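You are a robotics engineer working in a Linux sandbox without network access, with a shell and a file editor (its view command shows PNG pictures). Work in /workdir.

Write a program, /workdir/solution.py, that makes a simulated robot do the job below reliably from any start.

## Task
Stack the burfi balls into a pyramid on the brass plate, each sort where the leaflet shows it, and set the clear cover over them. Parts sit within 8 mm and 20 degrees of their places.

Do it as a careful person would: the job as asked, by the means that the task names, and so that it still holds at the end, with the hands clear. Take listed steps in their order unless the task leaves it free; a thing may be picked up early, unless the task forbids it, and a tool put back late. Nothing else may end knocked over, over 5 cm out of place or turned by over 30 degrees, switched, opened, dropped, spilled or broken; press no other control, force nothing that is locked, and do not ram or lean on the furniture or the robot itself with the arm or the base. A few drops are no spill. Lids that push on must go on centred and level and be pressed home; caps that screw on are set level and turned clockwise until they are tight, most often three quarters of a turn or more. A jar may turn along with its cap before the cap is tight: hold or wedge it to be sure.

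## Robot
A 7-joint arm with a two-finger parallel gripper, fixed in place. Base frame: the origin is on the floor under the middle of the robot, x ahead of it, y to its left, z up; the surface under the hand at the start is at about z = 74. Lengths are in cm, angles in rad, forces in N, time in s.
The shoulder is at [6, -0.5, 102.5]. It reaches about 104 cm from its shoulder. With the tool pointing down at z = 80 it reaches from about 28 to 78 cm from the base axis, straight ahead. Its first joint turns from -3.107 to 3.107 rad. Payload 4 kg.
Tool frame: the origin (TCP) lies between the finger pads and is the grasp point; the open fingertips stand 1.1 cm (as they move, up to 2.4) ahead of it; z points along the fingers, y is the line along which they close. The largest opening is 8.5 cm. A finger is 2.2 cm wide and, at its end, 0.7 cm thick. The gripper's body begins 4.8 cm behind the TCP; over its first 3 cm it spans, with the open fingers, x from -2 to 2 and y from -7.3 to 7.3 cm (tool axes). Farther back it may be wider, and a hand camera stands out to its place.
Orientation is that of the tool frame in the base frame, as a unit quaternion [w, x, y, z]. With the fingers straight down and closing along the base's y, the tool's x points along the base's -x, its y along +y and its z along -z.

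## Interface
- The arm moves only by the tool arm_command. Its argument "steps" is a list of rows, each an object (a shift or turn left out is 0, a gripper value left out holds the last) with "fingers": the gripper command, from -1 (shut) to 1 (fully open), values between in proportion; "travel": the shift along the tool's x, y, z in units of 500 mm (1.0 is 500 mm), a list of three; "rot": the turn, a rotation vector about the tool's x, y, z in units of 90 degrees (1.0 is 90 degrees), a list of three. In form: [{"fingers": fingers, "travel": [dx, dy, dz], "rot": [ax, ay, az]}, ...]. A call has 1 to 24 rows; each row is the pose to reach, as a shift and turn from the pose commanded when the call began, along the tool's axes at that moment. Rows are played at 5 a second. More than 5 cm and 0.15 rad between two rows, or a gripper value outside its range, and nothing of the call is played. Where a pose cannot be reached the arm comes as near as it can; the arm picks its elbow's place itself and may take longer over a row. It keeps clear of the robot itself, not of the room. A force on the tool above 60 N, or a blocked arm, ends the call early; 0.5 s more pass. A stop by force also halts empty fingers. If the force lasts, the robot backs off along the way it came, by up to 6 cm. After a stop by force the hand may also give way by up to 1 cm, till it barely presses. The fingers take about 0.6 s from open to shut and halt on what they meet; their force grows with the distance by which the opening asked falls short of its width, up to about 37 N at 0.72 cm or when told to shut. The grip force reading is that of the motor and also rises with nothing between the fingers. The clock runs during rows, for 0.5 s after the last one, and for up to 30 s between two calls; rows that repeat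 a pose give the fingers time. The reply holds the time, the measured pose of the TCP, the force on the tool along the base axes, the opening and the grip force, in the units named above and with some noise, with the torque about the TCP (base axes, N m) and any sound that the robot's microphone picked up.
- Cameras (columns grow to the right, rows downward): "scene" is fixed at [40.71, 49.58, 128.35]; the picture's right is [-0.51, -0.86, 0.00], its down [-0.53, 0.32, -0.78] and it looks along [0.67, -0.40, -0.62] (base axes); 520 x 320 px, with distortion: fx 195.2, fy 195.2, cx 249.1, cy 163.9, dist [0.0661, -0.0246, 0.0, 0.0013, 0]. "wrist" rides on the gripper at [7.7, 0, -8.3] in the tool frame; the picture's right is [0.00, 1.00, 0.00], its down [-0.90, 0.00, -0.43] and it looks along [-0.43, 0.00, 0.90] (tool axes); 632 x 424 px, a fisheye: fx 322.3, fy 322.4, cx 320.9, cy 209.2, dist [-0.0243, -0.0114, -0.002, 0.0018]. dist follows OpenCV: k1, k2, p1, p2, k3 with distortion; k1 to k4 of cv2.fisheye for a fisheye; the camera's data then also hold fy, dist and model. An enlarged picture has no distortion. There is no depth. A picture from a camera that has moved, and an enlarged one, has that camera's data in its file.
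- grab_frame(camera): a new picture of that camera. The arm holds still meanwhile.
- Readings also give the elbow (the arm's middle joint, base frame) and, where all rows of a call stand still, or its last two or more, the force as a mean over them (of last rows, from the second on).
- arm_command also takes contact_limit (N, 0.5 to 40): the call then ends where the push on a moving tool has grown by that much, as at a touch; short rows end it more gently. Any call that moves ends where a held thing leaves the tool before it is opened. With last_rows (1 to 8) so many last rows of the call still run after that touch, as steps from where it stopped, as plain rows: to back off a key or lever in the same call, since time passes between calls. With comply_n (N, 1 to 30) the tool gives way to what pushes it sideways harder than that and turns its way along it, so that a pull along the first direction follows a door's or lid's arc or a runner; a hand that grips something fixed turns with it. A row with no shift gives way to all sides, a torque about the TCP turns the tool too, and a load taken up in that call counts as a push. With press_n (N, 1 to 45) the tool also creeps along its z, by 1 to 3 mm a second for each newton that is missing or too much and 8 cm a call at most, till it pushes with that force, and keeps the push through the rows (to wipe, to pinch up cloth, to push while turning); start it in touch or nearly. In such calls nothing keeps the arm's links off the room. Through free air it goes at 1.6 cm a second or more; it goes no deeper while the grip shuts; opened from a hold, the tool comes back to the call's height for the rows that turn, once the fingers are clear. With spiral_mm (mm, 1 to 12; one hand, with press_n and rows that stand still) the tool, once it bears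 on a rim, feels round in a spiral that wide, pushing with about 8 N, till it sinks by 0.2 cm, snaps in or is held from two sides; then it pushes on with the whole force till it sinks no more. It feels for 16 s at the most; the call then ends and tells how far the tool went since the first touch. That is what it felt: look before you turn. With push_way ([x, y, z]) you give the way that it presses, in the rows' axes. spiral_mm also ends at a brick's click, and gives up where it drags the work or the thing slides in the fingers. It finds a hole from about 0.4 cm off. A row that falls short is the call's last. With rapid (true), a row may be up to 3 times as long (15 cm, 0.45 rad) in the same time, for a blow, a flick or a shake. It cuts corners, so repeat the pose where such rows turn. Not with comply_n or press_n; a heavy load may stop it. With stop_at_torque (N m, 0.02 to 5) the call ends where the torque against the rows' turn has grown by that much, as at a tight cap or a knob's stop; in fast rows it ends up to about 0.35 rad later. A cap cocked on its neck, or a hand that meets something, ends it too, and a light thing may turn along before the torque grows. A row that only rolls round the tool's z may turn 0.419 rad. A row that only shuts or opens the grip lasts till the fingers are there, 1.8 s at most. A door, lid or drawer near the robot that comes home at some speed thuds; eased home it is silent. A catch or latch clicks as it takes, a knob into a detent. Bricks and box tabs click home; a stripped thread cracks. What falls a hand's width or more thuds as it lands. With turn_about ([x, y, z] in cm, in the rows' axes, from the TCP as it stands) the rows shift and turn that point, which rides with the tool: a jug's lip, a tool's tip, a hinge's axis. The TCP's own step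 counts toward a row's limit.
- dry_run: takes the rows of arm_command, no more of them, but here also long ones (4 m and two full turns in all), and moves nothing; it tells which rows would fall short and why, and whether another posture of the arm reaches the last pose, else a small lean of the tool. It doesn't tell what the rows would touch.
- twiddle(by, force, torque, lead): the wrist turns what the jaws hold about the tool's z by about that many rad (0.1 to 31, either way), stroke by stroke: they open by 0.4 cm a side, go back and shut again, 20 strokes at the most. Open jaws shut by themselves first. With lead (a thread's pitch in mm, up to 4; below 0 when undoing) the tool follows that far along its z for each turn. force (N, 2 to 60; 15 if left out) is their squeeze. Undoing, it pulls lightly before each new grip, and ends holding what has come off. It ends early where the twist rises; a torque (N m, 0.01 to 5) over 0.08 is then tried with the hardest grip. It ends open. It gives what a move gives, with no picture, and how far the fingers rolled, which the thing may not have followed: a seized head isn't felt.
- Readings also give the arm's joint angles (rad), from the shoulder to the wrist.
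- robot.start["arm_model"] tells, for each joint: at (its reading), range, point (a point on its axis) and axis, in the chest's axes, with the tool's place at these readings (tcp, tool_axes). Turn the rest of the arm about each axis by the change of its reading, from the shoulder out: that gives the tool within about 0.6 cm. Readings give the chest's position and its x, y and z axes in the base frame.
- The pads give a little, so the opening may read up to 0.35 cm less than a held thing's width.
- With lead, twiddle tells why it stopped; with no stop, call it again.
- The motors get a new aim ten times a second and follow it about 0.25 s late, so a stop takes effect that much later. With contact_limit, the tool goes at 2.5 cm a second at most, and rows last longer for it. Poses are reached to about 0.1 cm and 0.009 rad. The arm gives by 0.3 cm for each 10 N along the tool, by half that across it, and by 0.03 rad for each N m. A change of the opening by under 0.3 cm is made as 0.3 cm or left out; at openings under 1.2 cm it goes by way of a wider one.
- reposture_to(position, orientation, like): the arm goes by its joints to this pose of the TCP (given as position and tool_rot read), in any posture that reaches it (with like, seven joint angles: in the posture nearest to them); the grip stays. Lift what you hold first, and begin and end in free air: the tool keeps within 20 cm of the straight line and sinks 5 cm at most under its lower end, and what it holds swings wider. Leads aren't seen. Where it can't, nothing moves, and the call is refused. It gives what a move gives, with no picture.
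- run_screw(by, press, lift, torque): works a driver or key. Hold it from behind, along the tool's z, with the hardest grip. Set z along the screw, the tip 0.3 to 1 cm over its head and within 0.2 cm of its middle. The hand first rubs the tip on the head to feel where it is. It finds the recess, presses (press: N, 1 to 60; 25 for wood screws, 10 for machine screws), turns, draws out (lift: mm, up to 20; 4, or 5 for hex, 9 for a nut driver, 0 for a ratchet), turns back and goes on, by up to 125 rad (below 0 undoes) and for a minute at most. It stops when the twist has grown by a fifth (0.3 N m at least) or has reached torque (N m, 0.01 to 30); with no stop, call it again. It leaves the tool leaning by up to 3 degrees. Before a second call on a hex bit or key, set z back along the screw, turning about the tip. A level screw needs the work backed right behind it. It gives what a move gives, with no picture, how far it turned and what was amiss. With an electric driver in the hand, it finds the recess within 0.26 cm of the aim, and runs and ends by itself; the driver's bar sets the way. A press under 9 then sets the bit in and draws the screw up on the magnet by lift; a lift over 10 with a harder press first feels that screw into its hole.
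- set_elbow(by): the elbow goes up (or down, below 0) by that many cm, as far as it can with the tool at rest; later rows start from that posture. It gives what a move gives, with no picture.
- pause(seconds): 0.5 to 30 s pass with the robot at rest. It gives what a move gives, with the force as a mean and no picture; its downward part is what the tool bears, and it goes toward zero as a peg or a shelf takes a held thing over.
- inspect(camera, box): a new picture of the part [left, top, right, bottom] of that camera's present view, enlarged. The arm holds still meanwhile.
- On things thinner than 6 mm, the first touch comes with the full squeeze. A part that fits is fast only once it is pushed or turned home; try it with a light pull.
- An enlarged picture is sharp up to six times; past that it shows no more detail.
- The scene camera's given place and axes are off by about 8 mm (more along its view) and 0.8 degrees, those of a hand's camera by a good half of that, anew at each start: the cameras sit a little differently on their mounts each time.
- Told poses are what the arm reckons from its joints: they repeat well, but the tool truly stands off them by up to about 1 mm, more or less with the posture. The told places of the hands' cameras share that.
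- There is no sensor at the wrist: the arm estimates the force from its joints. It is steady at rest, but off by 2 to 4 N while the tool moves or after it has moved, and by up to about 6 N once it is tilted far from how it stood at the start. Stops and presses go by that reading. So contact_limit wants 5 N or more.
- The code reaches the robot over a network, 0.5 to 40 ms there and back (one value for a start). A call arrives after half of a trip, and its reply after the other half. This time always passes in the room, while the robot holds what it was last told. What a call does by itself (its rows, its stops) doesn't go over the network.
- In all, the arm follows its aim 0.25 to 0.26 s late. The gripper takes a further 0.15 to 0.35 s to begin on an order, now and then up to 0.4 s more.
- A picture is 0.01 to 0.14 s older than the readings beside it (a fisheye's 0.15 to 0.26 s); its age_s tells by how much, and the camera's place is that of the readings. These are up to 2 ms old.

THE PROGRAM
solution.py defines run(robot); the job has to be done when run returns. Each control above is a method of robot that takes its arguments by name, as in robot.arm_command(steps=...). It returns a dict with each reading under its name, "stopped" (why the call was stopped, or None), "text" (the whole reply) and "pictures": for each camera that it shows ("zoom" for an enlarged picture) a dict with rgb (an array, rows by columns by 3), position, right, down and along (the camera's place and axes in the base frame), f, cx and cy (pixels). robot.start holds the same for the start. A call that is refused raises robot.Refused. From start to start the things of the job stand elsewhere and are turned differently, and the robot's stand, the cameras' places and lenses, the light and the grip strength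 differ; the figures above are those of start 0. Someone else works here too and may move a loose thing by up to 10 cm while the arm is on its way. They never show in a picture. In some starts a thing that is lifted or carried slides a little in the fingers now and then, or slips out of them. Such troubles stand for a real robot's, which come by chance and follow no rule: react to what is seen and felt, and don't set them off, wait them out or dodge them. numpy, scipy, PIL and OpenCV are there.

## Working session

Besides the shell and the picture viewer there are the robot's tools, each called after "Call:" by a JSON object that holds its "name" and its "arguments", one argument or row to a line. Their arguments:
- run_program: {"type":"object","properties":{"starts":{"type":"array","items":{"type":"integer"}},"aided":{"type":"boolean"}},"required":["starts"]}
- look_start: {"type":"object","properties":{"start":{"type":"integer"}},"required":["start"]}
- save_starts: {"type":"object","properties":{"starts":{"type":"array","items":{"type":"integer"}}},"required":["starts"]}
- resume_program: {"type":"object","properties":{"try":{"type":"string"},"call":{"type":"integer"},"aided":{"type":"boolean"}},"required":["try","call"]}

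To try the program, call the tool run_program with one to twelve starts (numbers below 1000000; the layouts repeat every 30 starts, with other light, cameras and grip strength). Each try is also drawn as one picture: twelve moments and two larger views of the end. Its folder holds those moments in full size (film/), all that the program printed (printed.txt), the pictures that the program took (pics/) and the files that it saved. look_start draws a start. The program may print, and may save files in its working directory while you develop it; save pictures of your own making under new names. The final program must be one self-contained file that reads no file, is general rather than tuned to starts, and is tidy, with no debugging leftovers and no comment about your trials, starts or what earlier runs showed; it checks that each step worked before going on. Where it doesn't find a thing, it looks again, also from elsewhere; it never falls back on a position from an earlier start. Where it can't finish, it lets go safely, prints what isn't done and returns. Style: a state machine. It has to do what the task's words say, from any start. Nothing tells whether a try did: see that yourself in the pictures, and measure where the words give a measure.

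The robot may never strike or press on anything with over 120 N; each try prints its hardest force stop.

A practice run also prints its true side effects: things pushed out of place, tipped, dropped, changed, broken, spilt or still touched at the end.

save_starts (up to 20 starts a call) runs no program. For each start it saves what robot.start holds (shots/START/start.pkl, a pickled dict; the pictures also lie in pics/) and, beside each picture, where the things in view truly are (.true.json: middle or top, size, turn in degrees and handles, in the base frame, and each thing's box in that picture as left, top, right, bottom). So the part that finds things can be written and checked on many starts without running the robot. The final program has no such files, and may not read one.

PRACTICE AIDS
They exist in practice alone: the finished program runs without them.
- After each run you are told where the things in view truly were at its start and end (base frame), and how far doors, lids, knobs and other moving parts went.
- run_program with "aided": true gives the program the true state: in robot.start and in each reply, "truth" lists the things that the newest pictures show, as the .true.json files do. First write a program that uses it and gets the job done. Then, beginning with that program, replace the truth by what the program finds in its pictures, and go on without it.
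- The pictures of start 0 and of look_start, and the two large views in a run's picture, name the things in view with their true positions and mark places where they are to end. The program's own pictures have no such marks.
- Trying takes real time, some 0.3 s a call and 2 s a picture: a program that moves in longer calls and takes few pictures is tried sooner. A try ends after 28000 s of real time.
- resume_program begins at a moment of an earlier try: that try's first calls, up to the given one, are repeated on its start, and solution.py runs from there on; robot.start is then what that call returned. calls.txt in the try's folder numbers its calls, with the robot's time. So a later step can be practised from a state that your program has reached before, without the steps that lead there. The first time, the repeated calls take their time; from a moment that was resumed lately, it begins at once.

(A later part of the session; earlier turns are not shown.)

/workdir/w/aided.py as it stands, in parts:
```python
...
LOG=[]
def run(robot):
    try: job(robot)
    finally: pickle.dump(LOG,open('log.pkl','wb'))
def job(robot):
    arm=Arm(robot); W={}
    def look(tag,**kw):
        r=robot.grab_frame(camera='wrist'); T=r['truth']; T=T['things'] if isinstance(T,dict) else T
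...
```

Call:
{"name": "run_program", "arguments": {
  "starts": [3,11,1,4,5,6],
  "aided": true
}}

```text
start 3: the program ran to its end; ended at 451 s after 312 calls; force stops 0; side effects: none; picture: runs/007_start3/film.png
truly, at the start (base frame, cm): brass plate middle [71.2, 13.4, 74.8], turned -173.0 degrees; peanut burfi ball middle [60.9, 43.8, 76.0], turned 93.0 degrees; peanut burfi ball middle [66.4, 43.9, 76.0], turned 46.0 degrees; peanut burfi ball middle [72.4, 43.6, 76.0], turned -75.0 degrees; peanut burfi ball middle [60.6, 37.7, 76.0], turned -8.0 degrees; peanut burfi ball middle [66.8, 37.8, 76.0], turned -129.0 degrees; sesame burfi ball middle [57.1, -4.4, 76.0], turned -93.0 degrees; sesame burfi ball middle [58.7, -9.8, 76.0], turned 82.0 degrees; sesame burfi ball middle [65.2, -10.8, 76.0], turned 17.0 degrees; sesame burfi ball middle [68.8, -6.3, 76.0], turned -46.0 degrees; peanut burfi ball middle [72.4, 37.3, 76.0], turned 85.0 degrees; peanut burfi ball middle [60.0, 31.9, 76.0], turned 108.0 degrees; peanut burfi ball middle [66.5, 31.9, 76.0], turned -69.0 degrees; peanut burfi ball middle [72.5, 31.4, 76.0], turned -10.0 degrees; coconut burfi ball middle [63.0, -5.3, 76.0], turned -172.0 degrees; clear cover middle [64.9, -31.0, 80.1], turned -33.0 degrees
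truly, at the end (base frame, cm): brass plate middle [71.2, 13.4, 74.8], turned -173.0 degrees; peanut burfi ball middle [69.3, 15.0, 77.9], turned 100.0 degrees; peanut burfi ball middle [73.3, 11.9, 78.0], turned -10.0 degrees; peanut burfi ball middle [69.7, 11.4, 78.0], turned -169.0 degrees; peanut burfi ball middle [72.9, 15.5, 78.0], turned -37.0 degrees; sesame burfi ball middle [75.2, 10.3, 76.0], turned -94.0 degrees; sesame burfi ball middle [68.1, 9.4, 76.0], turned 50.0 degrees; sesame burfi ball middle [67.2, 16.6, 76.0], turned 18.0 degrees; sesame burfi ball middle [74.4, 17.5, 76.0], turned -76.0 degrees; peanut burfi ball middle [70.8, 17.0, 76.0], turned 21.0 degrees; peanut burfi ball middle [67.7, 13.0, 76.0], turned 108.0 degrees; peanut burfi ball middle [74.9, 13.9, 76.0], turned -67.0 degrees; coconut burfi ball middle [71.3, 13.5, 79.9], turned -174.0 degrees; clear cover middle [71.2, 13.4, 80.5], turned 7.0 degrees; leaflet middle [96.0, 12.3, 87.3], turned -91.0 degrees; steel tray middle [62.4, -7.7, 74.6], turned -100.0 degrees
 release 42.0 [0.45 0.   1.7 ] 0.2 0.23
  grasp 90.0 lean 0.0 0.15
  w 3.19 22.0 hold [ 0.39 -0.05  1.77] [0.29 0.01 1.84] 3.19
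  release 42.0 [0.45 0.   1.7 ] 0.2 0.23
  placed e [0.04 0.05 0.03] err [0.03 0.   0.  ] worst [0.  0.1 0.1 0.1 0.1 0.1 0.  0.1 0. ]
slot 9 peanut [60.6 37.7 76. ] t 260.1 [0.166, 1.009, -0.113, 0.695, 0.094, 1.443, 2.761]
  release 84.0 [0.  0.  1.7] 0.3 1
  grasp 90.0 lean 0.0 0.15
  w 3.12 17.4 hold [-0.03 -0.09  1.83] [-0.02 -0.02  1.89] 3.12
  release 84.0 [0.  0.  1.7] 0.3 1
  placed e [ 0.02 -0.    0.05] err [0.14 0.1  0.05] worst [0.  0.1 0.1 0.1 0.1 0.1 0.  0.1 0.  0.2]
slot 10 peanut [72.4 43.6 76. ] t 282.9 [0.262, 1.084, 0.145, 0.592, -0.129, 1.468, 1.515]
  release 87.0 [0.  0.  1.7] 0.3 1.04
  grasp 160.0 lean 16.0 -0.38
  w 3.24 28.1 hold [-0.06  0.02  1.78] [-0.1  -0.04  1.75] 3.24
  release 87.0 [0.  0.  1.7] 0.3 1.04
  placed e [-0.04 -0.01  0.01] err [0.06 0.   0.05] worst [0.1 0.1 0.1 0.1 0.1 0.1 0.  0.1 0.  0.2 0.1]
slot 11 peanut [66.4 43.9 76. ] t 319.5 [0.195, 0.998, -0.012, 0.71, 0.01, 1.433, 2.801]
  release 132.0 [0.45 0.   1.7 ] 0.45 0.29
  grasp 160.0 lean 7.0 -0.05
  w 3.19 24.7 hold [ 0.48 -0.04  1.72] [ 0.47 -0.04  1.69] 3.19
  release 132.0 [0.45 0.   1.7 ] 0.45 0.29
  placed e [ 0.03 -0.11 -0.  ] err [0.1  0.06 0.05] worst [0.1 0.2 0.1 0.1 0.1 0.1 0.  0.1 0.  0.2 0.1 0.1]
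slot 12 peanut [60.9 43.8 76. ] t 342.9 [0.187, 1.094, 0.07, 0.562, -0.061, 1.494, 2.325]
  release 129.0 [-0.45  0.    1.7 ] 0.45 0.28
  grasp 105.0 lean 0.0 0.15
  w 3.17 21.5 hold [-0.47 -0.    1.81] [-0.5   0.02  1.82] 3.17
  release 129.0 [-0.45  0.    1.7 ] 0.45 0.28
  placed e [-0.06 -0.01  0.06] err [ 0.    0.04 -0.05] worst [0.1 0.2 0.1 0.1 0.1 0.1 0.  0.1 0.  0.2 0.1 0.1 0.1]
slot 13 coconut [63.  -5.3 76. ] t 378.3 [0.206, 1.002, 0.016, 0.702, -0.012, 1.44, 2.806]
  release 87.0 [0.  0.  1.7] 0.3 1
  grasp 105.0 lean 0.0 0.15
  w 3.19 24.7 hold [-0.01 -0.09  1.74] [-0.02 -0.01  1.73] 3.19
  release 87.0 [0.  0.  1.7] 0.3 1
  placed e [ 0.04  0.03 -0.03] err [0.1 0.1 0. ] worst [0.1 0.2 0.1 0.1 0.1 0.1 0.  0.1 0.  0.2 0.1 0.1 0.1 0.1]
cover [ 64.9 -31.   80.1] 0.0 [ 64.9 -31.   86.5]
  w 2.35 28.9 [-0.05 -0.01  0.07]
   [ 64.9 -31.   83. ] [ 64.89 -31.02  89.47]
   [ 61.9 -31.   89.6] [ 61.87 -31.1   96.1 ]
   [71.1 13.5 89.4] [71.11 13.49 95.92] [71.2  13.4   0.12] [0.326, 1.0, 0.517, 0.559, -0.435, 1.644, 0.14]
   [71.3 13.4 82.5]
   [71.2 13.4 80.5] [0.8, -0.9, 2.5]
   [71.2 13.4 80.5] [71.2  13.4   0.12]
END 450.6

start 11: the program ran to its end; ended at 452 s after 312 calls; force stops 0; side effects: none; picture: runs/007_start11/film.png
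truly, at the start (base frame, cm): brass plate middle [71.2, 7.7, 74.8], turned -93.0 degrees; peanut burfi ball middle [55.7, 36.5, 76.0], turned 107.0 degrees; peanut burfi ball middle [61.1, 37.9, 76.0], turned 59.0 degrees; peanut burfi ball middle [67.0, 39.0, 76.0], turned -61.0 degrees; peanut burfi ball middle [56.8, 30.5, 76.0], turned 6.0 degrees; peanut burfi ball middle [62.8, 32.1, 76.0], turned -115.0 degrees; sesame burfi ball middle [57.1, -9.3, 76.0], turned -81.0 degrees; sesame burfi ball middle [59.8, -14.3, 76.0], turned 93.0 degrees; sesame burfi ball middle [66.4, -13.9, 76.0], turned 29.0 degrees; sesame burfi ball middle [69.0, -8.8, 76.0], turned -34.0 degrees; peanut burfi ball middle [68.4, 32.9, 76.0], turned 99.0 degrees; peanut burfi ball middle [57.6, 24.7, 76.0], turned 121.0 degrees; peanut burfi ball middle [63.9, 26.3, 76.0], turned -56.0 degrees; peanut burfi ball middle [69.8, 27.2, 76.0], turned 3.0 degrees; coconut burfi ball middle [63.1, -9.0, 76.0], turned -160.0 degrees; clear cover middle [86.6, -24.5, 80.1], turned 159.0 degrees
truly, at the end (base frame, cm): brass plate middle [71.2, 7.7, 74.8], turned -93.0 degrees; peanut burfi ball middle [69.4, 9.6, 78.0], turned 110.0 degrees; peanut burfi ball middle [72.8, 5.7, 77.9], turned 58.0 degrees; peanut burfi ball middle [69.2, 5.9, 78.0], turned -166.0 degrees; peanut burfi ball middle [73.1, 9.3, 77.9], turned -29.0 degrees; sesame burfi ball middle [74.6, 3.9, 76.0], turned -84.0 degrees; sesame burfi ball middle [67.4, 4.2, 76.0], turned 58.0 degrees; sesame burfi ball middle [67.8, 11.4, 76.0], turned 27.0 degrees; sesame burfi ball middle [75.0, 11.1, 76.0], turned -74.0 degrees; peanut burfi ball middle [71.3, 11.2, 76.0], turned 97.0 degrees; peanut burfi ball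 middle [67.6, 7.8, 76.0], turned 119.0 degrees; peanut burfi ball middle [74.8, 7.4, 76.0], turned -54.0 degrees; coconut burfi ball middle [71.1, 7.6, 79.9], turned -160.0 degrees; clear cover middle [71.2, 7.6, 80.5], turned -178.0 degrees; leaflet middle [97.3, 16.9, 87.3], turned -93.0 degrees; steel tray middle [63.0, -11.5, 74.6], turned -88.0 degrees
3 13.1 hold [0.45 0.   1.72] [ 0.42 -0.    1.7 ] 3.13
  release 39.0 [0.45 0.   1.7 ] 0.2 0.25
  placed e [-0.02 -0.02  0.02] err [-0.03 -0.1   0.  ] worst [0.1 0.  0.  0.1 0.1 0.1 0.  0.1 0.1]
slot 9 peanut [56.8 30.5 76. ] t 259.2 [0.087, 0.976, -0.096, 0.763, 0.087, 1.408, 2.768]
  release 78.0 [0.  0.  1.7] 0.3 1
  grasp 90.0 lean 0.0 0.15
  w 3.19 13.8 hold [0.01 0.   1.78] [-0.01 -0.04  1.82] 3.19
  release 78.0 [0.  0.  1.7] 0.3 1
  placed e [-0.07 -0.08  0.02] err [ 0.01 -0.1  -0.05] worst [0.1 0.1 0.  0.1 0.1 0.  0.  0.1 0.1 0.1]
slot 10 peanut [67. 39. 76.] t 282.1 [0.19, 1.056, 0.199, 0.654, -0.178, 1.443, 1.429]
  release 81.0 [0.  0.  1.7] 0.3 1.07
  grasp 160.0 lean 3.0 0.03
  OFF [-0.13 -0.   -0.15]
  w 3.13 13.2 hold [ 0.03 -0.04  1.74] [ 0.01 -0.03  1.72] 3.13
  release 81.0 [0.  0.  1.7] 0.3 1.07
  placed e [ 0.01 -0.    0.05] err [-0.11 -0.1   0.05] worst [0.1 0.1 0.  0.1 0.1 0.  0.  0.1 0.1 0.1 0.2]
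slot 11 peanut [61.1 37.9 76. ] t 318.5 [0.108, 0.969, -0.019, 0.778, 0.014, 1.396, 2.798]
  release 126.0 [0.45 0.   1.7 ] 0.45 0.25
  grasp 95.0 lean 0.0 0.15
  w 3.15 13.4 hold [ 0.49 -0.05  1.71] [0.51 0.01 1.76] 3.15
  release 126.0 [0.45 0.   1.7 ] 0.45 0.25
  placed e [0.03 0.09 0.07] err [-0.1  -0.11  0.05] worst [0.1 0.1 0.  0.1 0.1 0.  0.  0.1 0.1 0.1 0.2 0.2]
slot 12 peanut [55.7 36.5 76. ] t 343.2 [0.115, 1.031, 0.122, 0.702, -0.108, 1.405, 2.246]
  release 123.0 [-0.45  0.    1.7 ] 0.45 0.27
  grasp 95.0 lean 0.0 0.15
  w 3.19 13.7 hold [-0.39 -0.05  1.75] [-0.38 -0.04  1.75] 3.19
  release 123.0 [-0.45  0.    1.7 ] 0.45 0.27
  placed e [ 0.02  0.02 -0.02] err [-0.    0.01  0.05] worst [0.1 0.1 0.1 0.1 0.1 0.  0.  0.1 0.1 0.1 0.2 0.2 0.1]
slot 13 coconut [63.1 -9.  76. ] t 379.0 [0.127, 0.96, 0.028, 0.791, -0.023, 1.384, 2.808]
  release 81.0 [0.  0.  1.7] 0.3 1
  grasp 95.0 lean 0.0 0.15
  w 3.15 13.2 hold [-0.    0.03  1.77] [-0.03  0.01  1.79] 3.15
  release 81.0 [0.  0.  1.7] 0.3 1
  placed e [ 0.01 -0.04 -0.04] err [-0.1 -0.1  0. ] worst [0.1 0.1 0.1 0.1 0.1 0.  0.  0.1 0.1 0.1 0.2 0.2 0.1 0.1]
  OFF [-0.03  0.01  0.2 ]
cover [ 86.6 -24.5  80.1] 27.50197416627951 [ 85.88 -24.28  86.74]
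  w 2.35 22.7 [-0.01 -0.07 -0.05]
   [ 86.7 -24.6  83.2] [ 85.9  -24.26  89.79]
   [ 68.2 -24.5  89.6] [ 67.47 -24.19  96.18]
   [71.2  7.7 89.7] [70.38  7.65 96.22] [71.2   7.7  -0.05] [0.475, 0.607, 0.592, 1.496, -0.569, 0.695, 0.429]
   [71.3  7.7 82.7]
   [71.2  7.6 80.5] [1.0, 0.7, -0.2]
   [71.2  7.6 80.5] [71.2   7.7  -0.05]
END 451.6

start 1: the program ran to its end; ended at 462 s after 311 calls; force stops 0; side effects: none; picture: runs/007_start1/film.png
truly, at the start (base frame, cm): brass plate middle [59.8, -1.5, 74.8], turned -95.0 degrees; peanut burfi ball middle [55.0, 32.7, 76.0], turned 64.0 degrees; peanut burfi ball middle [59.9, 30.1, 76.0], turned 17.0 degrees; peanut burfi ball middle [65.0, 26.9, 76.0], turned -104.0 degrees; peanut burfi ball middle [51.7, 27.5, 76.0], turned -37.0 degrees; peanut burfi ball middle [57.2, 24.6, 76.0], turned -158.0 degrees; sesame burfi ball middle [55.5, -19.9, 76.0], turned -96.0 degrees; sesame burfi ball middle [56.8, -25.4, 76.0], turned 79.0 degrees; sesame burfi ball middle [63.3, -26.7, 76.0], turned 14.0 degrees; sesame burfi ball middle [67.1, -22.5, 76.0], turned -49.0 degrees; peanut burfi ball middle [61.9, 21.4, 76.0], turned 56.0 degrees; peanut burfi ball middle [48.4, 22.7, 76.0], turned 79.0 degrees; peanut burfi ball middle [54.1, 19.6, 76.0], turned -98.0 degrees; peanut burfi ball middle [59.1, 16.3, 76.0], turned -39.0 degrees; coconut burfi ball middle [61.4, -21.1, 76.0], turned -175.0 degrees; clear cover middle [54.7, -49.7, 80.1], turned -143.0 degrees
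truly, at the end (base frame, cm): brass plate middle [59.8, -1.5, 74.8], turned -95.0 degrees; peanut burfi ball middle [58.2, 0.4, 78.0], turned 57.0 degrees; peanut burfi ball middle [61.4, -3.5, 77.9], turned 22.0 degrees; peanut burfi ball middle [61.7, 0.2, 77.9], turned -137.0 degrees; peanut burfi ball middle [57.9, -3.2, 77.9], turned -74.0 degrees; peanut burfi ball middle [60.1, 2.1, 76.0], turned -160.0 degrees; sesame burfi ball middle [63.7, 1.8, 76.0], turned -125.0 degrees; sesame burfi ball middle [56.5, 2.4, 76.0], turned 83.0 degrees; sesame burfi ball middle [55.9, -4.8, 76.0], turned -7.0 degrees; sesame burfi ball middle [63.1, -5.4, 76.0], turned -49.0 degrees; peanut burfi ball middle [56.2, -1.2, 76.0], turned 54.0 degrees; peanut burfi ball middle [63.4, -1.8, 76.0], turned -97.0 degrees; coconut burfi ball middle [59.8, -1.5, 79.9], turned -171.0 degrees; clear cover middle [59.8, -1.5, 80.5], turned -99.0 degrees; leaflet middle [87.3, 0.8, 87.3], turned -87.0 degrees; steel tray middle [60.6, -23.5, 74.6], turned -103.0 degrees
0.15
  w 3.16 20.9 hold [ 0.45 -0.03  1.85] [ 0.45 -0.04  1.86] 3.12
  release 45.0 [0.45 0.   1.7 ] 0.2 0.27
  placed e [ 0.02 -0.07 -0.02] err [-0.01 -0.04  0.  ] worst [0. 0. 0. 0. 0. 0. 0. 0. 0.]
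slot 9 peanut [65.  26.9 76. ] t 265.9 [-0.082, 0.668, -0.087, 1.389, 0.061, 1.084, 2.759]
  release 84.0 [0.  0.  1.7] 0.3 1
  grasp 90.0 lean 0.0 0.15
  w 3.16 17.9 hold [0.02 0.01 1.77] [0.09 0.01 1.81] 3.16
  release 84.0 [0.  0.  1.7] 0.3 1
  placed e [ 0.03 -0.05 -0.05] err [-0.04  0.07 -0.05] worst [0.  0.  0.  0.  0.  0.  0.  0.  0.  0.1]
slot 10 peanut [51.7 27.5 76. ] t 289.6 [0.127, 0.733, 0.232, 1.342, -0.178, 1.084, 1.6]
  release 90.0 [0.  0.  1.7] 0.3 0.99
  grasp 90.0 lean 0.0 0.15
  w 3.16 20.5 hold [ 0.03 -0.03  1.77] [-0.03 -0.04  1.8 ] 3.16
  release 90.0 [0.  0.  1.7] 0.3 0.99
  placed e [-0.02  0.    0.05] err [ 0.04 -0.07  0.05] worst [0.  0.  0.  0.  0.  0.  0.  0.  0.  0.1 0.1]
slot 11 peanut [59.9 30.1 76. ] t 324.4 [-0.093, 0.668, -0.105, 1.389, 0.072, 1.084, 2.752]
  release 135.0 [0.45 0.   1.7 ] 0.45 0.23
  grasp 100.0 lean 0.0 0.15
  w 3.16 18.0 hold [0.43 0.04 1.7 ] [0.42 0.06 1.67] 3.16
  release 135.0 [0.45 0.   1.7 ] 0.45 0.23
  placed e [-0.05  0.02 -0.  ] err [-0.03 -0.06 -0.05] worst [0.  0.  0.  0.  0.  0.  0.  0.  0.  0.1 0.1 0.1]
slot 12 peanut [55.  32.7 76. ] t 349.0 [-0.047, 0.728, 0.044, 1.335, -0.033, 1.077, 2.382]
  release 129.0 [-0.45  0.    1.7 ] 0.45 0.27
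  grasp 95.0 lean 0.0 0.15
  w 3.2 18.5 hold [-0.43  0.06  1.72] [-0.47  0.03  1.79] 3.16
  release 129.0 [-0.45  0.    1.7 ] 0.45 0.27
  placed e [ 0.03 -0.   -0.05] err [ 0.03 -0.04  0.05] worst [0.  0.  0.  0.  0.  0.  0.  0.  0.  0.1 0.1 0.1 0.1]
slot 13 coconut [ 61.4 -21.1  76. ] t 386.0 [-0.082, 0.67, -0.087, 1.386, 0.059, 1.089, 2.759]
  release 87.0 [0.  0.  1.7] 0.3 1
  grasp 105.0 lean 0.0 0.15
  w 3.12 17.4 hold [0.1  0.03 1.77] [0.04 0.05 1.81] 3.12
  release 87.0 [0.  0.  1.7] 0.3 1
  placed e [-0.02  0.05 -0.01] err [0. 0. 0.] worst [0.  0.  0.  0.  0.  0.  0.  0.  0.  0.1 0.1 0.1 0.1 0. ]
  OFF [-0.11 -0.09  0.16]
cover [ 54.7 -49.7  80.1] 1.1459155902616465 [ 54.68 -49.68  86.52]
  w 2.38 30.6 [-0.01  0.02 -0.08]
   [ 54.8 -49.7  83.2] [ 54.75 -49.72  89.52]
   [ 51.7 -49.6  89.7] [ 51.64 -49.68  96.04]
  OFF [ 0.25  0.02 -0.28]
   [60.  -1.5 89.4] [60.03 -1.48 95.74] [59.8  -1.5  -0.09] [0.215, 0.621, 0.429, 1.319, -0.255, 1.237, 0.188]
   [59.8 -1.5 82.7]
   [59.8 -1.5 80.5] [1.7, 1.1, 0.7]
   [59.8 -1.5 80.5] [59.8  -1.5  -0.09]
END 462.0

start 4: the program ran to its end; ended at 443 s after 313 calls; force stops 0; side effects: none; picture: runs/007_start4/film.png
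truly, at the start (base frame, cm): brass plate middle [59.1, -1.5, 74.8], turned -100.0 degrees; peanut burfi ball middle [53.8, 31.0, 76.0], turned 91.0 degrees; peanut burfi ball middle [59.4, 30.9, 76.0], turned 44.0 degrees; peanut burfi ball middle [65.4, 30.4, 76.0], turned -77.0 degrees; peanut burfi ball middle [53.3, 24.9, 76.0], turned -10.0 degrees; peanut burfi ball middle [59.5, 24.8, 76.0], turned -131.0 degrees; sesame burfi ball middle [50.2, -19.5, 76.0], turned -100.0 degrees; sesame burfi ball middle [51.1, -25.1, 76.0], turned 75.0 degrees; sesame burfi ball middle [57.5, -26.8, 76.0], turned 11.0 degrees; sesame burfi ball middle [61.6, -22.8, 76.0], turned -53.0 degrees; peanut burfi ball middle [65.1, 24.2, 76.0], turned 83.0 degrees; peanut burfi ball middle [52.5, 19.2, 76.0], turned 106.0 degrees; peanut burfi ball middle [59.0, 18.9, 76.0], turned -71.0 degrees; peanut burfi ball middle [65.0, 18.3, 76.0], turned -12.0 degrees; coconut burfi ball middle [55.9, -21.1, 76.0], turned -179.0 degrees; clear cover middle [59.6, -46.7, 80.1], turned -174.0 degrees
truly, at the end (base frame, cm): brass plate middle [59.1, -1.5, 74.8], turned -100.0 degrees; peanut burfi ball middle [57.6, 0.5, 78.0], turned 91.0 degrees; peanut burfi ball middle [57.0, -3.0, 77.9], turned 6.0 degrees; peanut burfi ball middle [60.5, -3.7, 77.9], turned -78.0 degrees; peanut burfi ball middle [61.2, -0.1, 78.0], turned -49.0 degrees; peanut burfi ball middle [59.7, 2.0, 76.0], turned -139.0 degrees; sesame burfi ball middle [63.3, 1.4, 76.0], turned -131.0 degrees; sesame burfi ball middle [56.2, 2.6, 76.0], turned 76.0 degrees; sesame burfi ball middle [54.9, -4.4, 76.0], turned -16.0 degrees; sesame burfi ball middle [62.0, -5.7, 76.0], turned -55.0 degrees; peanut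 burfi ball middle [58.4, -5.1, 76.0], turned 80.0 degrees; peanut burfi ball middle [55.5, -0.9, 76.0], turned 106.0 degrees; peanut burfi ball middle [62.6, -2.2, 76.0], turned -13.0 degrees; coconut burfi ball middle [59.1, -1.6, 79.9], turned -175.0 degrees; clear cover middle [59.2, -1.5, 80.5], turned -134.0 degrees; leaflet middle [85.3, -1.5, 87.3], turned -91.0 degrees
 0.0 0.15
  w 3.16 14.4 hold [ 0.41 -0.    1.73] [ 0.39 -0.05  1.75] 3.16
  release 39.0 [0.45 0.   1.7 ] 0.2 0.24
  placed e [ 0.01 -0.06 -0.03] err [-0.04  0.01  0.  ] worst [0.1 0.1 0.1 0.  0.1 0.  0.  0.1 0. ]
slot 9 peanut [53.3 24.9 76. ] t 251.4 [-0.084, 0.654, -0.089, 1.417, 0.061, 1.072, 2.758]
  release 81.0 [0.  0.  1.7] 0.3 1
  grasp 90.0 lean 0.0 0.15
  w 3.16 14.5 hold [0.04 0.04 1.76] [0.01 0.05 1.76] 3.16
  release 81.0 [0.  0.  1.7] 0.3 1
  placed e [ 0.03 -0.08 -0.  ] err [ 0.02 -0.06  0.05] worst [0.1 0.1 0.1 0.  0.1 0.  0.  0.1 0.  0.1]
slot 10 peanut [59.4 30.9 76. ] t 274.4 [0.141, 0.721, 0.257, 1.372, -0.188, 1.072, 1.555]
  release 84.0 [0.  0.  1.7] 0.3 1.02
  grasp 90.0 lean 0.0 0.15
  w 3.12 15.1 hold [ 0.05 -0.02  1.75] [ 0.13 -0.06  1.82] 3.12
  release 84.0 [0.  0.  1.7] 0.3 1.02
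  placed e [ 0.03 -0.01 -0.  ] err [-0.02 -0.04  0.05] worst [0.  0.1 0.1 0.  0.1 0.  0.  0.1 0.  0.1 0.1]
slot 11 peanut [65.4 30.4 76. ] t 308.7 [-0.065, 0.656, -0.059, 1.408, 0.044, 1.082, 2.768]
  release 129.0 [0.45 0.   1.7 ] 0.45 0.28
  grasp 100.0 lean 0.0 0.15
  w 3.2 14.4 hold [ 0.51 -0.04  1.73] [ 0.49 -0.02  1.76] 3.2
  release 129.0 [0.45 0.   1.7 ] 0.45 0.28
  placed e [0.02 0.02 0.02] err [-0.06 -0.12 -0.05] worst [0.  0.1 0.1 0.  0.1 0.  0.  0.1 0.  0.1 0.1 0.1]
slot 12 peanut [53.8 31.  76. ] t 334.2 [-0.023, 0.712, 0.089, 1.368, -0.063, 1.065, 2.306]
  release 123.0 [-0.45  0.    1.7 ] 0.45 0.23
  grasp 90.0 lean 0.0 0.15
  w 3.2 14.3 hold [-0.44  0.02  1.79] [-0.44 -0.03  1.8 ] 3.2
  release 123.0 [-0.45  0.    1.7 ] 0.45 0.23
  placed e [-0.03 -0.01  0.06] err [-0.04 -0.08  0.05] worst [0.  0.1 0.1 0.  0.1 0.  0.  0.1 0.  0.1 0.1 0.1 0.1]
slot 13 coconut [ 55.9 -21.1  76. ] t 370.2 [-0.068, 0.653, -0.061, 1.417, 0.044, 1.072, 2.772]
  release 81.0 [0.  0.  1.7] 0.3 1
  grasp 100.0 lean 0.0 0.15
  w 3.08 14.8 hold [-0.12  0.01  1.68] [-0.03  0.    1.73] 3.08
  release 81.0 [0.  0.  1.7] 0.3 1
  placed e [-0.02  0.04  0.03] err [ 0.  -0.1  0. ] worst [0.  0.1 0.1 0.  0.1 0.  0.  0.1 0.  0.1 0.1 0.1 0.1 0.1]
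cover [ 59.6 -46.7  80.1] 3.437746770784939 [ 59.54 -46.65  86.56]
  OFF [0.14 0.1  0.1 ]
  w 2.36 24.9 [-0.07 -0.03 -0.13]
   [ 59.7 -46.8  83.2] [ 59.54 -46.72  89.52]
   [ 56.1 -46.8  89.8] [ 56.04 -46.66  96.14]
   [58.9 -1.4 89.7] [58.83 -1.46 96.08] [59.1  -1.5  -0.17] [0.222, 0.562, 0.422, 1.41, -0.251, 1.164, 0.204]
   [59.2 -1.5 82.7]
   [59.2 -1.5 80.5] [-0.3, -0.3, 0.0]
   [59.2 -1.5 80.5] [59.1  -1.5  -0.17]
END 442.8

start 5: the program ran to its end; ended at 454 s after 312 calls; force stops 0; side effects: none; picture: runs/007_start5/film.png
truly, at the start (base frame, cm): brass plate middle [48.4, 4.1, 74.8], turned 94.0 degrees; peanut burfi ball middle [54.0, 33.6, 76.0], turned 104.0 degrees; peanut burfi ball middle [59.4, 34.7, 76.0], turned 56.0 degrees; peanut burfi ball middle [65.4, 35.5, 76.0], turned -64.0 degrees; peanut burfi ball middle [54.7, 27.5, 76.0], turned 3.0 degrees; peanut burfi ball middle [60.8, 28.7, 76.0], turned -119.0 degrees; sesame burfi ball middle [46.3, -16.0, 76.0], turned -71.0 degrees; sesame burfi ball middle [49.8, -20.4, 76.0], turned 104.0 degrees; sesame burfi ball middle [56.2, -18.8, 76.0], turned 40.0 degrees; sesame burfi ball middle [57.8, -13.3, 76.0], turned -24.0 degrees; peanut burfi ball middle [66.5, 29.3, 76.0], turned 96.0 degrees; peanut burfi ball middle [55.2, 21.7, 76.0], turned 118.0 degrees; peanut burfi ball middle [61.6, 22.9, 76.0], turned -59.0 degrees; peanut burfi ball middle [67.6, 23.5, 76.0], turned 0.0 degrees; coconut burfi ball middle [52.0, -14.5, 76.0], turned -150.0 degrees; clear cover middle [56.6, -42.6, 80.1], turned -143.0 degrees
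truly, at the end (base frame, cm): brass plate middle [48.4, 4.1, 74.8], turned 94.0 degrees; peanut burfi ball middle [50.1, 6.0, 77.9], turned 74.0 degrees; peanut burfi ball middle [50.3, 2.3, 77.9], turned 57.0 degrees; peanut burfi ball middle [46.5, 5.7, 77.9], turned -61.0 degrees; peanut burfi ball middle [44.8, 3.8, 76.0], turned 4.0 degrees; sesame burfi ball middle [52.3, 0.7, 76.0], turned -72.0 degrees; sesame burfi ball middle [45.1, 0.1, 76.0], turned 91.0 degrees; sesame burfi ball middle [44.6, 7.4, 76.0], turned 37.0 degrees; sesame burfi ball middle [51.8, 7.9, 76.0], turned -53.0 degrees; peanut burfi ball middle [46.7, 2.1, 77.9], turned 78.0 degrees; peanut burfi ball middle [52.0, 4.3, 76.0], turned -62.0 degrees; peanut burfi ball middle [48.1, 7.7, 76.0], turned 0.0 degrees; coconut burfi ball middle [48.4, 4.0, 79.9], turned -152.0 degrees; clear cover middle [48.5, 4.1, 80.5], turned -97.0 degrees; steel tray middle [52.4, -17.0, 74.6], turned -77.0 degrees; steel tray middle [60.6, 28.7, 74.6], turned -82.0 degrees
0.2 0.27
  grasp 90.0 lean 0.0 0.15
  w 3.16 17.7 hold [0.48 0.05 1.73] [0.5  0.03 1.8 ] 3.12
  release 48.0 [0.45 0.   1.7 ] 0.2 0.27
  placed e [-0.02 -0.04  0.02] err [ 0.03 -0.07  0.  ] worst [0.1 0.1 0.1 0.1 0.1 0.  0.1 0.  0.1]
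slot 9 peanut [54.  33.6 76. ] t 260.9 [0.003, 0.452, -0.129, 1.791, 0.075, 0.908, 2.733]
  release 87.0 [0.  0.  1.7] 0.3 1
  grasp 90.0 lean 0.0 0.15
  w 3.16 17.1 hold [ 0.04 -0.    1.77] [0.05 0.05 1.82] 3.16
  release 87.0 [0.  0.  1.7] 0.3 1
  placed e [-0.05  0.07 -0.04] err [-0.07 -0.12 -0.05] worst [0.1 0.1 0.1 0.1 0.1 0.1 0.1 0.  0.1 0.1]
slot 10 peanut [66.5 29.3 76. ] t 284.1 [0.262, 0.51, 0.187, 1.768, -0.119, 0.876, 1.628]
  release 90.0 [0.  0.  1.7] 0.3 1.08
  grasp 90.0 lean 0.0 0.15
  w 3.16 17.2 hold [ 0.01 -0.01  1.83] [0.1  0.05 1.89] 3.16
  release 90.0 [0.  0.  1.7] 0.3 1.08
  placed e [-0.    0.01  0.04] err [-0.03 -0.08 -0.05] worst [0.1 0.1 0.1 0.1 0.1 0.1 0.1 0.  0.1 0.1 0.1]
slot 11 peanut [59.4 34.7 76. ] t 318.1 [0.019, 0.447, -0.105, 1.796, 0.061, 0.902, 2.742]
  release 135.0 [0.45 0.   1.7 ] 0.45 0.26
  grasp 105.0 lean 0.0 0.15
  w 3.16 17.5 hold [ 0.39 -0.02  1.71] [0.43 0.04 1.74] 3.16
  release 135.0 [0.45 0.   1.7 ] 0.45 0.26
  placed e [ 0.03 -0.02 -0.02] err [-0.02 -0.13 -0.05] worst [0.1 0.1 0.1 0.1 0.1 0.1 0.1 0.  0.1 0.1 0.1 0.1]
slot 12 peanut [65.4 35.5 76. ] t 342.2 [0.059, 0.51, 0.021, 1.758, -0.01, 0.874, 2.381]
  release 132.0 [-0.45  0.    1.7 ] 0.45 0.24
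  grasp 110.0 lean 0.0 0.15
  w 3.21 21.0 hold [-0.44 -0.    1.71] [-0.47 -0.02  1.68] 3.21
  release 132.0 [-0.45  0.    1.7 ] 0.45 0.24
  placed e [ 0.02 -0.02 -0.  ] err [ 0.02 -0.07 -0.05] worst [0.1 0.1 0.1 0.1 0.1 0.1 0.1 0.1 0.1 0.1 0.1 0.1 0.1]
slot 13 coconut [ 52.  -14.5  76. ] t 379.6 [0.038, 0.443, -0.08, 1.801, 0.045, 0.899, 2.761]
  release 90.0 [0.  0.  1.7] 0.3 1
  grasp 115.0 lean 0.0 0.15
  w 3.16 18.2 hold [0.05 0.03 1.73] [-0.06  0.01  1.8 ] 3.16
  release 90.0 [0.  0.  1.7] 0.3 1
  placed e [ 0.02 -0.03  0.  ] err [ 0.  -0.1  0. ] worst [0.1 0.1 0.1 0.1 0.1 0.1 0.1 0.  0.2 0.1 0.1 0.1 0.1 0.1]
cover [ 56.6 -42.6  80.1] 0.0 [ 56.6 -42.6  86.5]
  w 2.37 35.7 [-0.03  0.    0.05]
   [ 56.7 -42.5  83. ] [ 56.61 -42.54  89.48]
   [ 45.5 -42.7  89.6] [ 45.42 -42.72  96.01]
   [48.3  4.2 89.5] [48.3   4.14 95.95] [48.4   4.1   0.07] [0.466, 0.379, 0.515, 1.723, -0.208, 1.093, 0.213]
   [48.4  4.1 82.6]
   [48.5  4.1 80.5] [0.8, -3.1, 1.7]
  OFF [-0.02 -0.02 -0.22]
   [48.5  4.1 80.5] [48.4   4.1   0.07]
END 454.4

start 6: the program ran to its end; ended at 448 s after 311 calls; force stops 0; side effects: none; picture: runs/007_start6/film.png
truly, at the start (base frame, cm): brass plate middle [60.0, -1.9, 74.8], turned 171.0 degrees; peanut burfi ball middle [56.8, 29.1, 76.0], turned 97.0 degrees; peanut burfi ball middle [62.3, 29.6, 76.0], turned 49.0 degrees; peanut burfi ball middle [68.3, 29.7, 76.0], turned -71.0 degrees; peanut burfi ball middle [56.8, 23.0, 76.0], turned -4.0 degrees; peanut burfi ball middle [63.0, 23.5, 76.0], turned -125.0 degrees; sesame burfi ball middle [58.6, -20.2, 76.0], turned -84.0 degrees; sesame burfi ball middle [61.1, -25.3, 76.0], turned 91.0 degrees; sesame burfi ball middle [67.7, -25.2, 76.0], turned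 27.0 degrees; sesame burfi ball middle [70.5, -20.2, 76.0], turned -37.0 degrees; peanut burfi ball middle [68.7, 23.4, 76.0], turned 89.0 degrees; peanut burfi ball middle [56.6, 17.2, 76.0], turned 111.0 degrees; peanut burfi ball middle [63.1, 17.6, 76.0], turned -65.0 degrees; peanut burfi ball middle [69.1, 17.5, 76.0], turned -7.0 degrees; coconut burfi ball middle [64.6, -20.2, 76.0], turned -163.0 degrees; clear cover middle [73.2, -44.3, 80.1], turned 120.0 degrees
truly, at the end (base frame, cm): brass plate middle [60.0, -1.9, 74.8], turned 171.0 degrees; peanut burfi ball middle [58.0, -3.4, 78.0], turned 58.0 degrees; peanut burfi ball middle [61.5, -4.0, 77.9], turned 51.0 degrees; peanut burfi ball middle [58.5, 0.2, 78.0], turned -67.0 degrees; peanut burfi ball middle [60.6, 1.7, 76.0], turned -3.0 degrees; sesame burfi ball middle [64.2, 1.1, 76.0], turned -116.0 degrees; sesame burfi ball middle [57.0, 2.2, 76.0], turned 90.0 degrees; sesame burfi ball middle [55.9, -4.9, 76.0], turned -6.0 degrees; sesame burfi ball middle [63.0, -6.1, 76.0], turned -39.0 degrees; peanut burfi ball middle [62.1, -0.4, 77.9], turned 66.0 degrees; peanut burfi ball middle [63.6, -2.5, 76.0], turned -56.0 degrees; peanut burfi ball middle [56.5, -1.3, 76.0], turned 6.0 degrees; coconut burfi ball middle [60.1, -1.9, 79.9], turned -163.0 degrees; clear cover middle [60.0, -1.9, 80.5], turned 151.0 degrees; leaflet middle [86.4, 7.7, 87.3], turned -86.0 degrees; steel tray middle [64.4, -22.6, 74.6], turned -90.0 degrees
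5 -0.03  1.84] [ 0.4  -0.01  1.85] 3.16
  release 42.0 [0.45 0.   1.7 ] 0.2 0.27
  placed e [-0.07 -0.04  0.03] err [ 0.01 -0.02  0.  ] worst [0.  0.1 0.1 0.1 0.1 0.  0.1 0.  0. ]
slot 9 peanut [68.7 23.4 76. ] t 254.4 [-0.089, 0.672, -0.093, 1.384, 0.066, 1.084, 2.747]
  release 81.0 [0.  0.  1.7] 0.3 1
  grasp 90.0 lean 0.0 0.15
  OFF [-0.16  0.09 -0.09]
  w 3.16 13.2 hold [-0.01 -0.04  1.72] [ 0.02 -0.06  1.75] 3.13
  release 81.0 [0.  0.  1.7] 0.3 1
  placed e [-0.   -0.01 -0.01] err [ 0.05  0.01 -0.05] worst [0.  0.1 0.1 0.1 0.1 0.1 0.1 0.  0.  0.1]
slot 10 peanut [56.8 29.1 76. ] t 277.4 [0.119, 0.737, 0.236, 1.335, -0.178, 1.084, 1.552]
  release 84.0 [0.  0.  1.7] 0.3 1.07
  grasp 90.0 lean 0.0 0.15
  w 3.16 13.5 hold [ 0.04 -0.05  1.78] [0.02 0.   1.73] 3.16
  release 84.0 [0.  0.  1.7] 0.3 1.07
  placed e [-0.08 -0.01 -0.06] err [ 0.05 -0.01  0.05] worst [0.  0.1 0.1 0.1 0.1 0.1 0.1 0.  0.  0.1 0.1]
slot 11 peanut [62.3 29.6 76. ] t 311.9 [-0.103, 0.675, -0.115, 1.379, 0.082, 1.091, 2.745]
  release 129.0 [0.45 0.   1.7 ] 0.45 0.24
  grasp 95.0 lean 0.0 0.15
  w 3.08 11.8 hold [0.51 0.03 1.73] [ 0.55 -0.03  2.01] 3.08
SLID [ 0.04 -0.07  0.27]
  release 129.0 [ 0.55 -0.03  2.01] 0.15 0.34
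  placed e [-0.02 -0.07 -0.08] err [ 0.01 -0.05 -0.05] worst [0.  0.1 0.1 0.1 0.1 0.1 0.1 0.  0.  0.1 0.1 0.1]
slot 12 peanut [68.3 29.7 76. ] t 336.0 [-0.051, 0.735, 0.054, 1.319, -0.04, 1.093, 2.293]
  release 126.0 [-0.45  0.    1.7 ] 0.45 0.28
  grasp 100.0 lean 0.0 0.15
  w 3.13 13.4 hold [-0.39 -0.05  1.77] [-0.41  0.    1.81] 3.13
  release 126.0 [-0.45  0.    1.7 ] 0.45 0.28
  placed e [-0.06 -0.06  0.01] err [-0.01  0.05  0.05] worst [0.  0.1 0.1 0.1 0.1 0.1 0.1 0.  0.  0.1 0.1 0.1 0.1]
slot 13 coconut [ 64.6 -20.2  76. ] t 372.4 [-0.093, 0.674, -0.098, 1.379, 0.068, 1.093, 2.749]
  release 84.0 [0.  0.  1.7] 0.3 1
  grasp 100.0 lean 0.0 0.15
  w 3.21 13.9 hold [ 0.02 -0.02  1.79] [ 0.05 -0.06  1.83] 3.21
  release 84.0 [0.  0.  1.7] 0.3 1
  placed e [ 0.02 -0.02  0.02] err [0.1 0.  0. ] worst [0.  0.1 0.1 0.1 0.1 0.1 0.1 0.  0.  0.1 0.1 0.1 0.1 0.1]
cover [ 73.2 -44.3  80.1] 20.62648062470964 [ 72.75 -44.    86.73]
  w 2.35 27.5 [-0.01  0.02 -0.03]
   [ 73.2 -44.3  83.1] [ 72.77 -43.96  89.69]
   [ 57.  -44.3  89.7] [ 56.63 -44.03  96.34]
   [60.  -2.  89.5] [59.56 -1.94 96.12] [60.   -1.9  -0.16] [0.262, 0.401, 0.414, 1.737, -0.274, 0.695, 0.236]
   [60.  -1.9 82.6]
   [60.  -1.9 80.5] [1.2, -1.4, 0.1]
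   [60.  -1.9 80.5] [60.   -1.9  -0.16]
END 447.8
```

```bash
cd /workdir; for d in $(ls -d runs/* | tail -6); do echo $d; grep -E "MOVED|LOST|SLID|STOP|none|END|Error" $d/printed.txt | cut -c1-220; done
```

```text
runs/007_start1
SLID [-0.14  0.04  0.08]
END 462.0
runs/007_start11
END 451.6
runs/007_start3
END 450.6
runs/007_start4
END 442.8
runs/007_start5
END 454.4
runs/007_start6
SLID [ 0.04 -0.07  0.27]
END 447.8
```

```bash
cd /workdir; python3 - <<'E'
s=open('w/aided.py').read()
s=s.replace("LOG=[]\n","LOG=[];TXT=[]\ndef print(*a): TXT.append(' '.join(map(str,a)))\n")
s=s.replace("finally: pickle.dump(LOG,open('log.pkl','wb'))","finally:\n        pickle.dump(LOG,open('log.pkl','wb'));open('notes.txt','w').write('\\n'.join(TXT)+'\\n')")
open('w/aided.py','w').write(s)
E
cp w/aided.py solution.py
```

```text
(no output)
```

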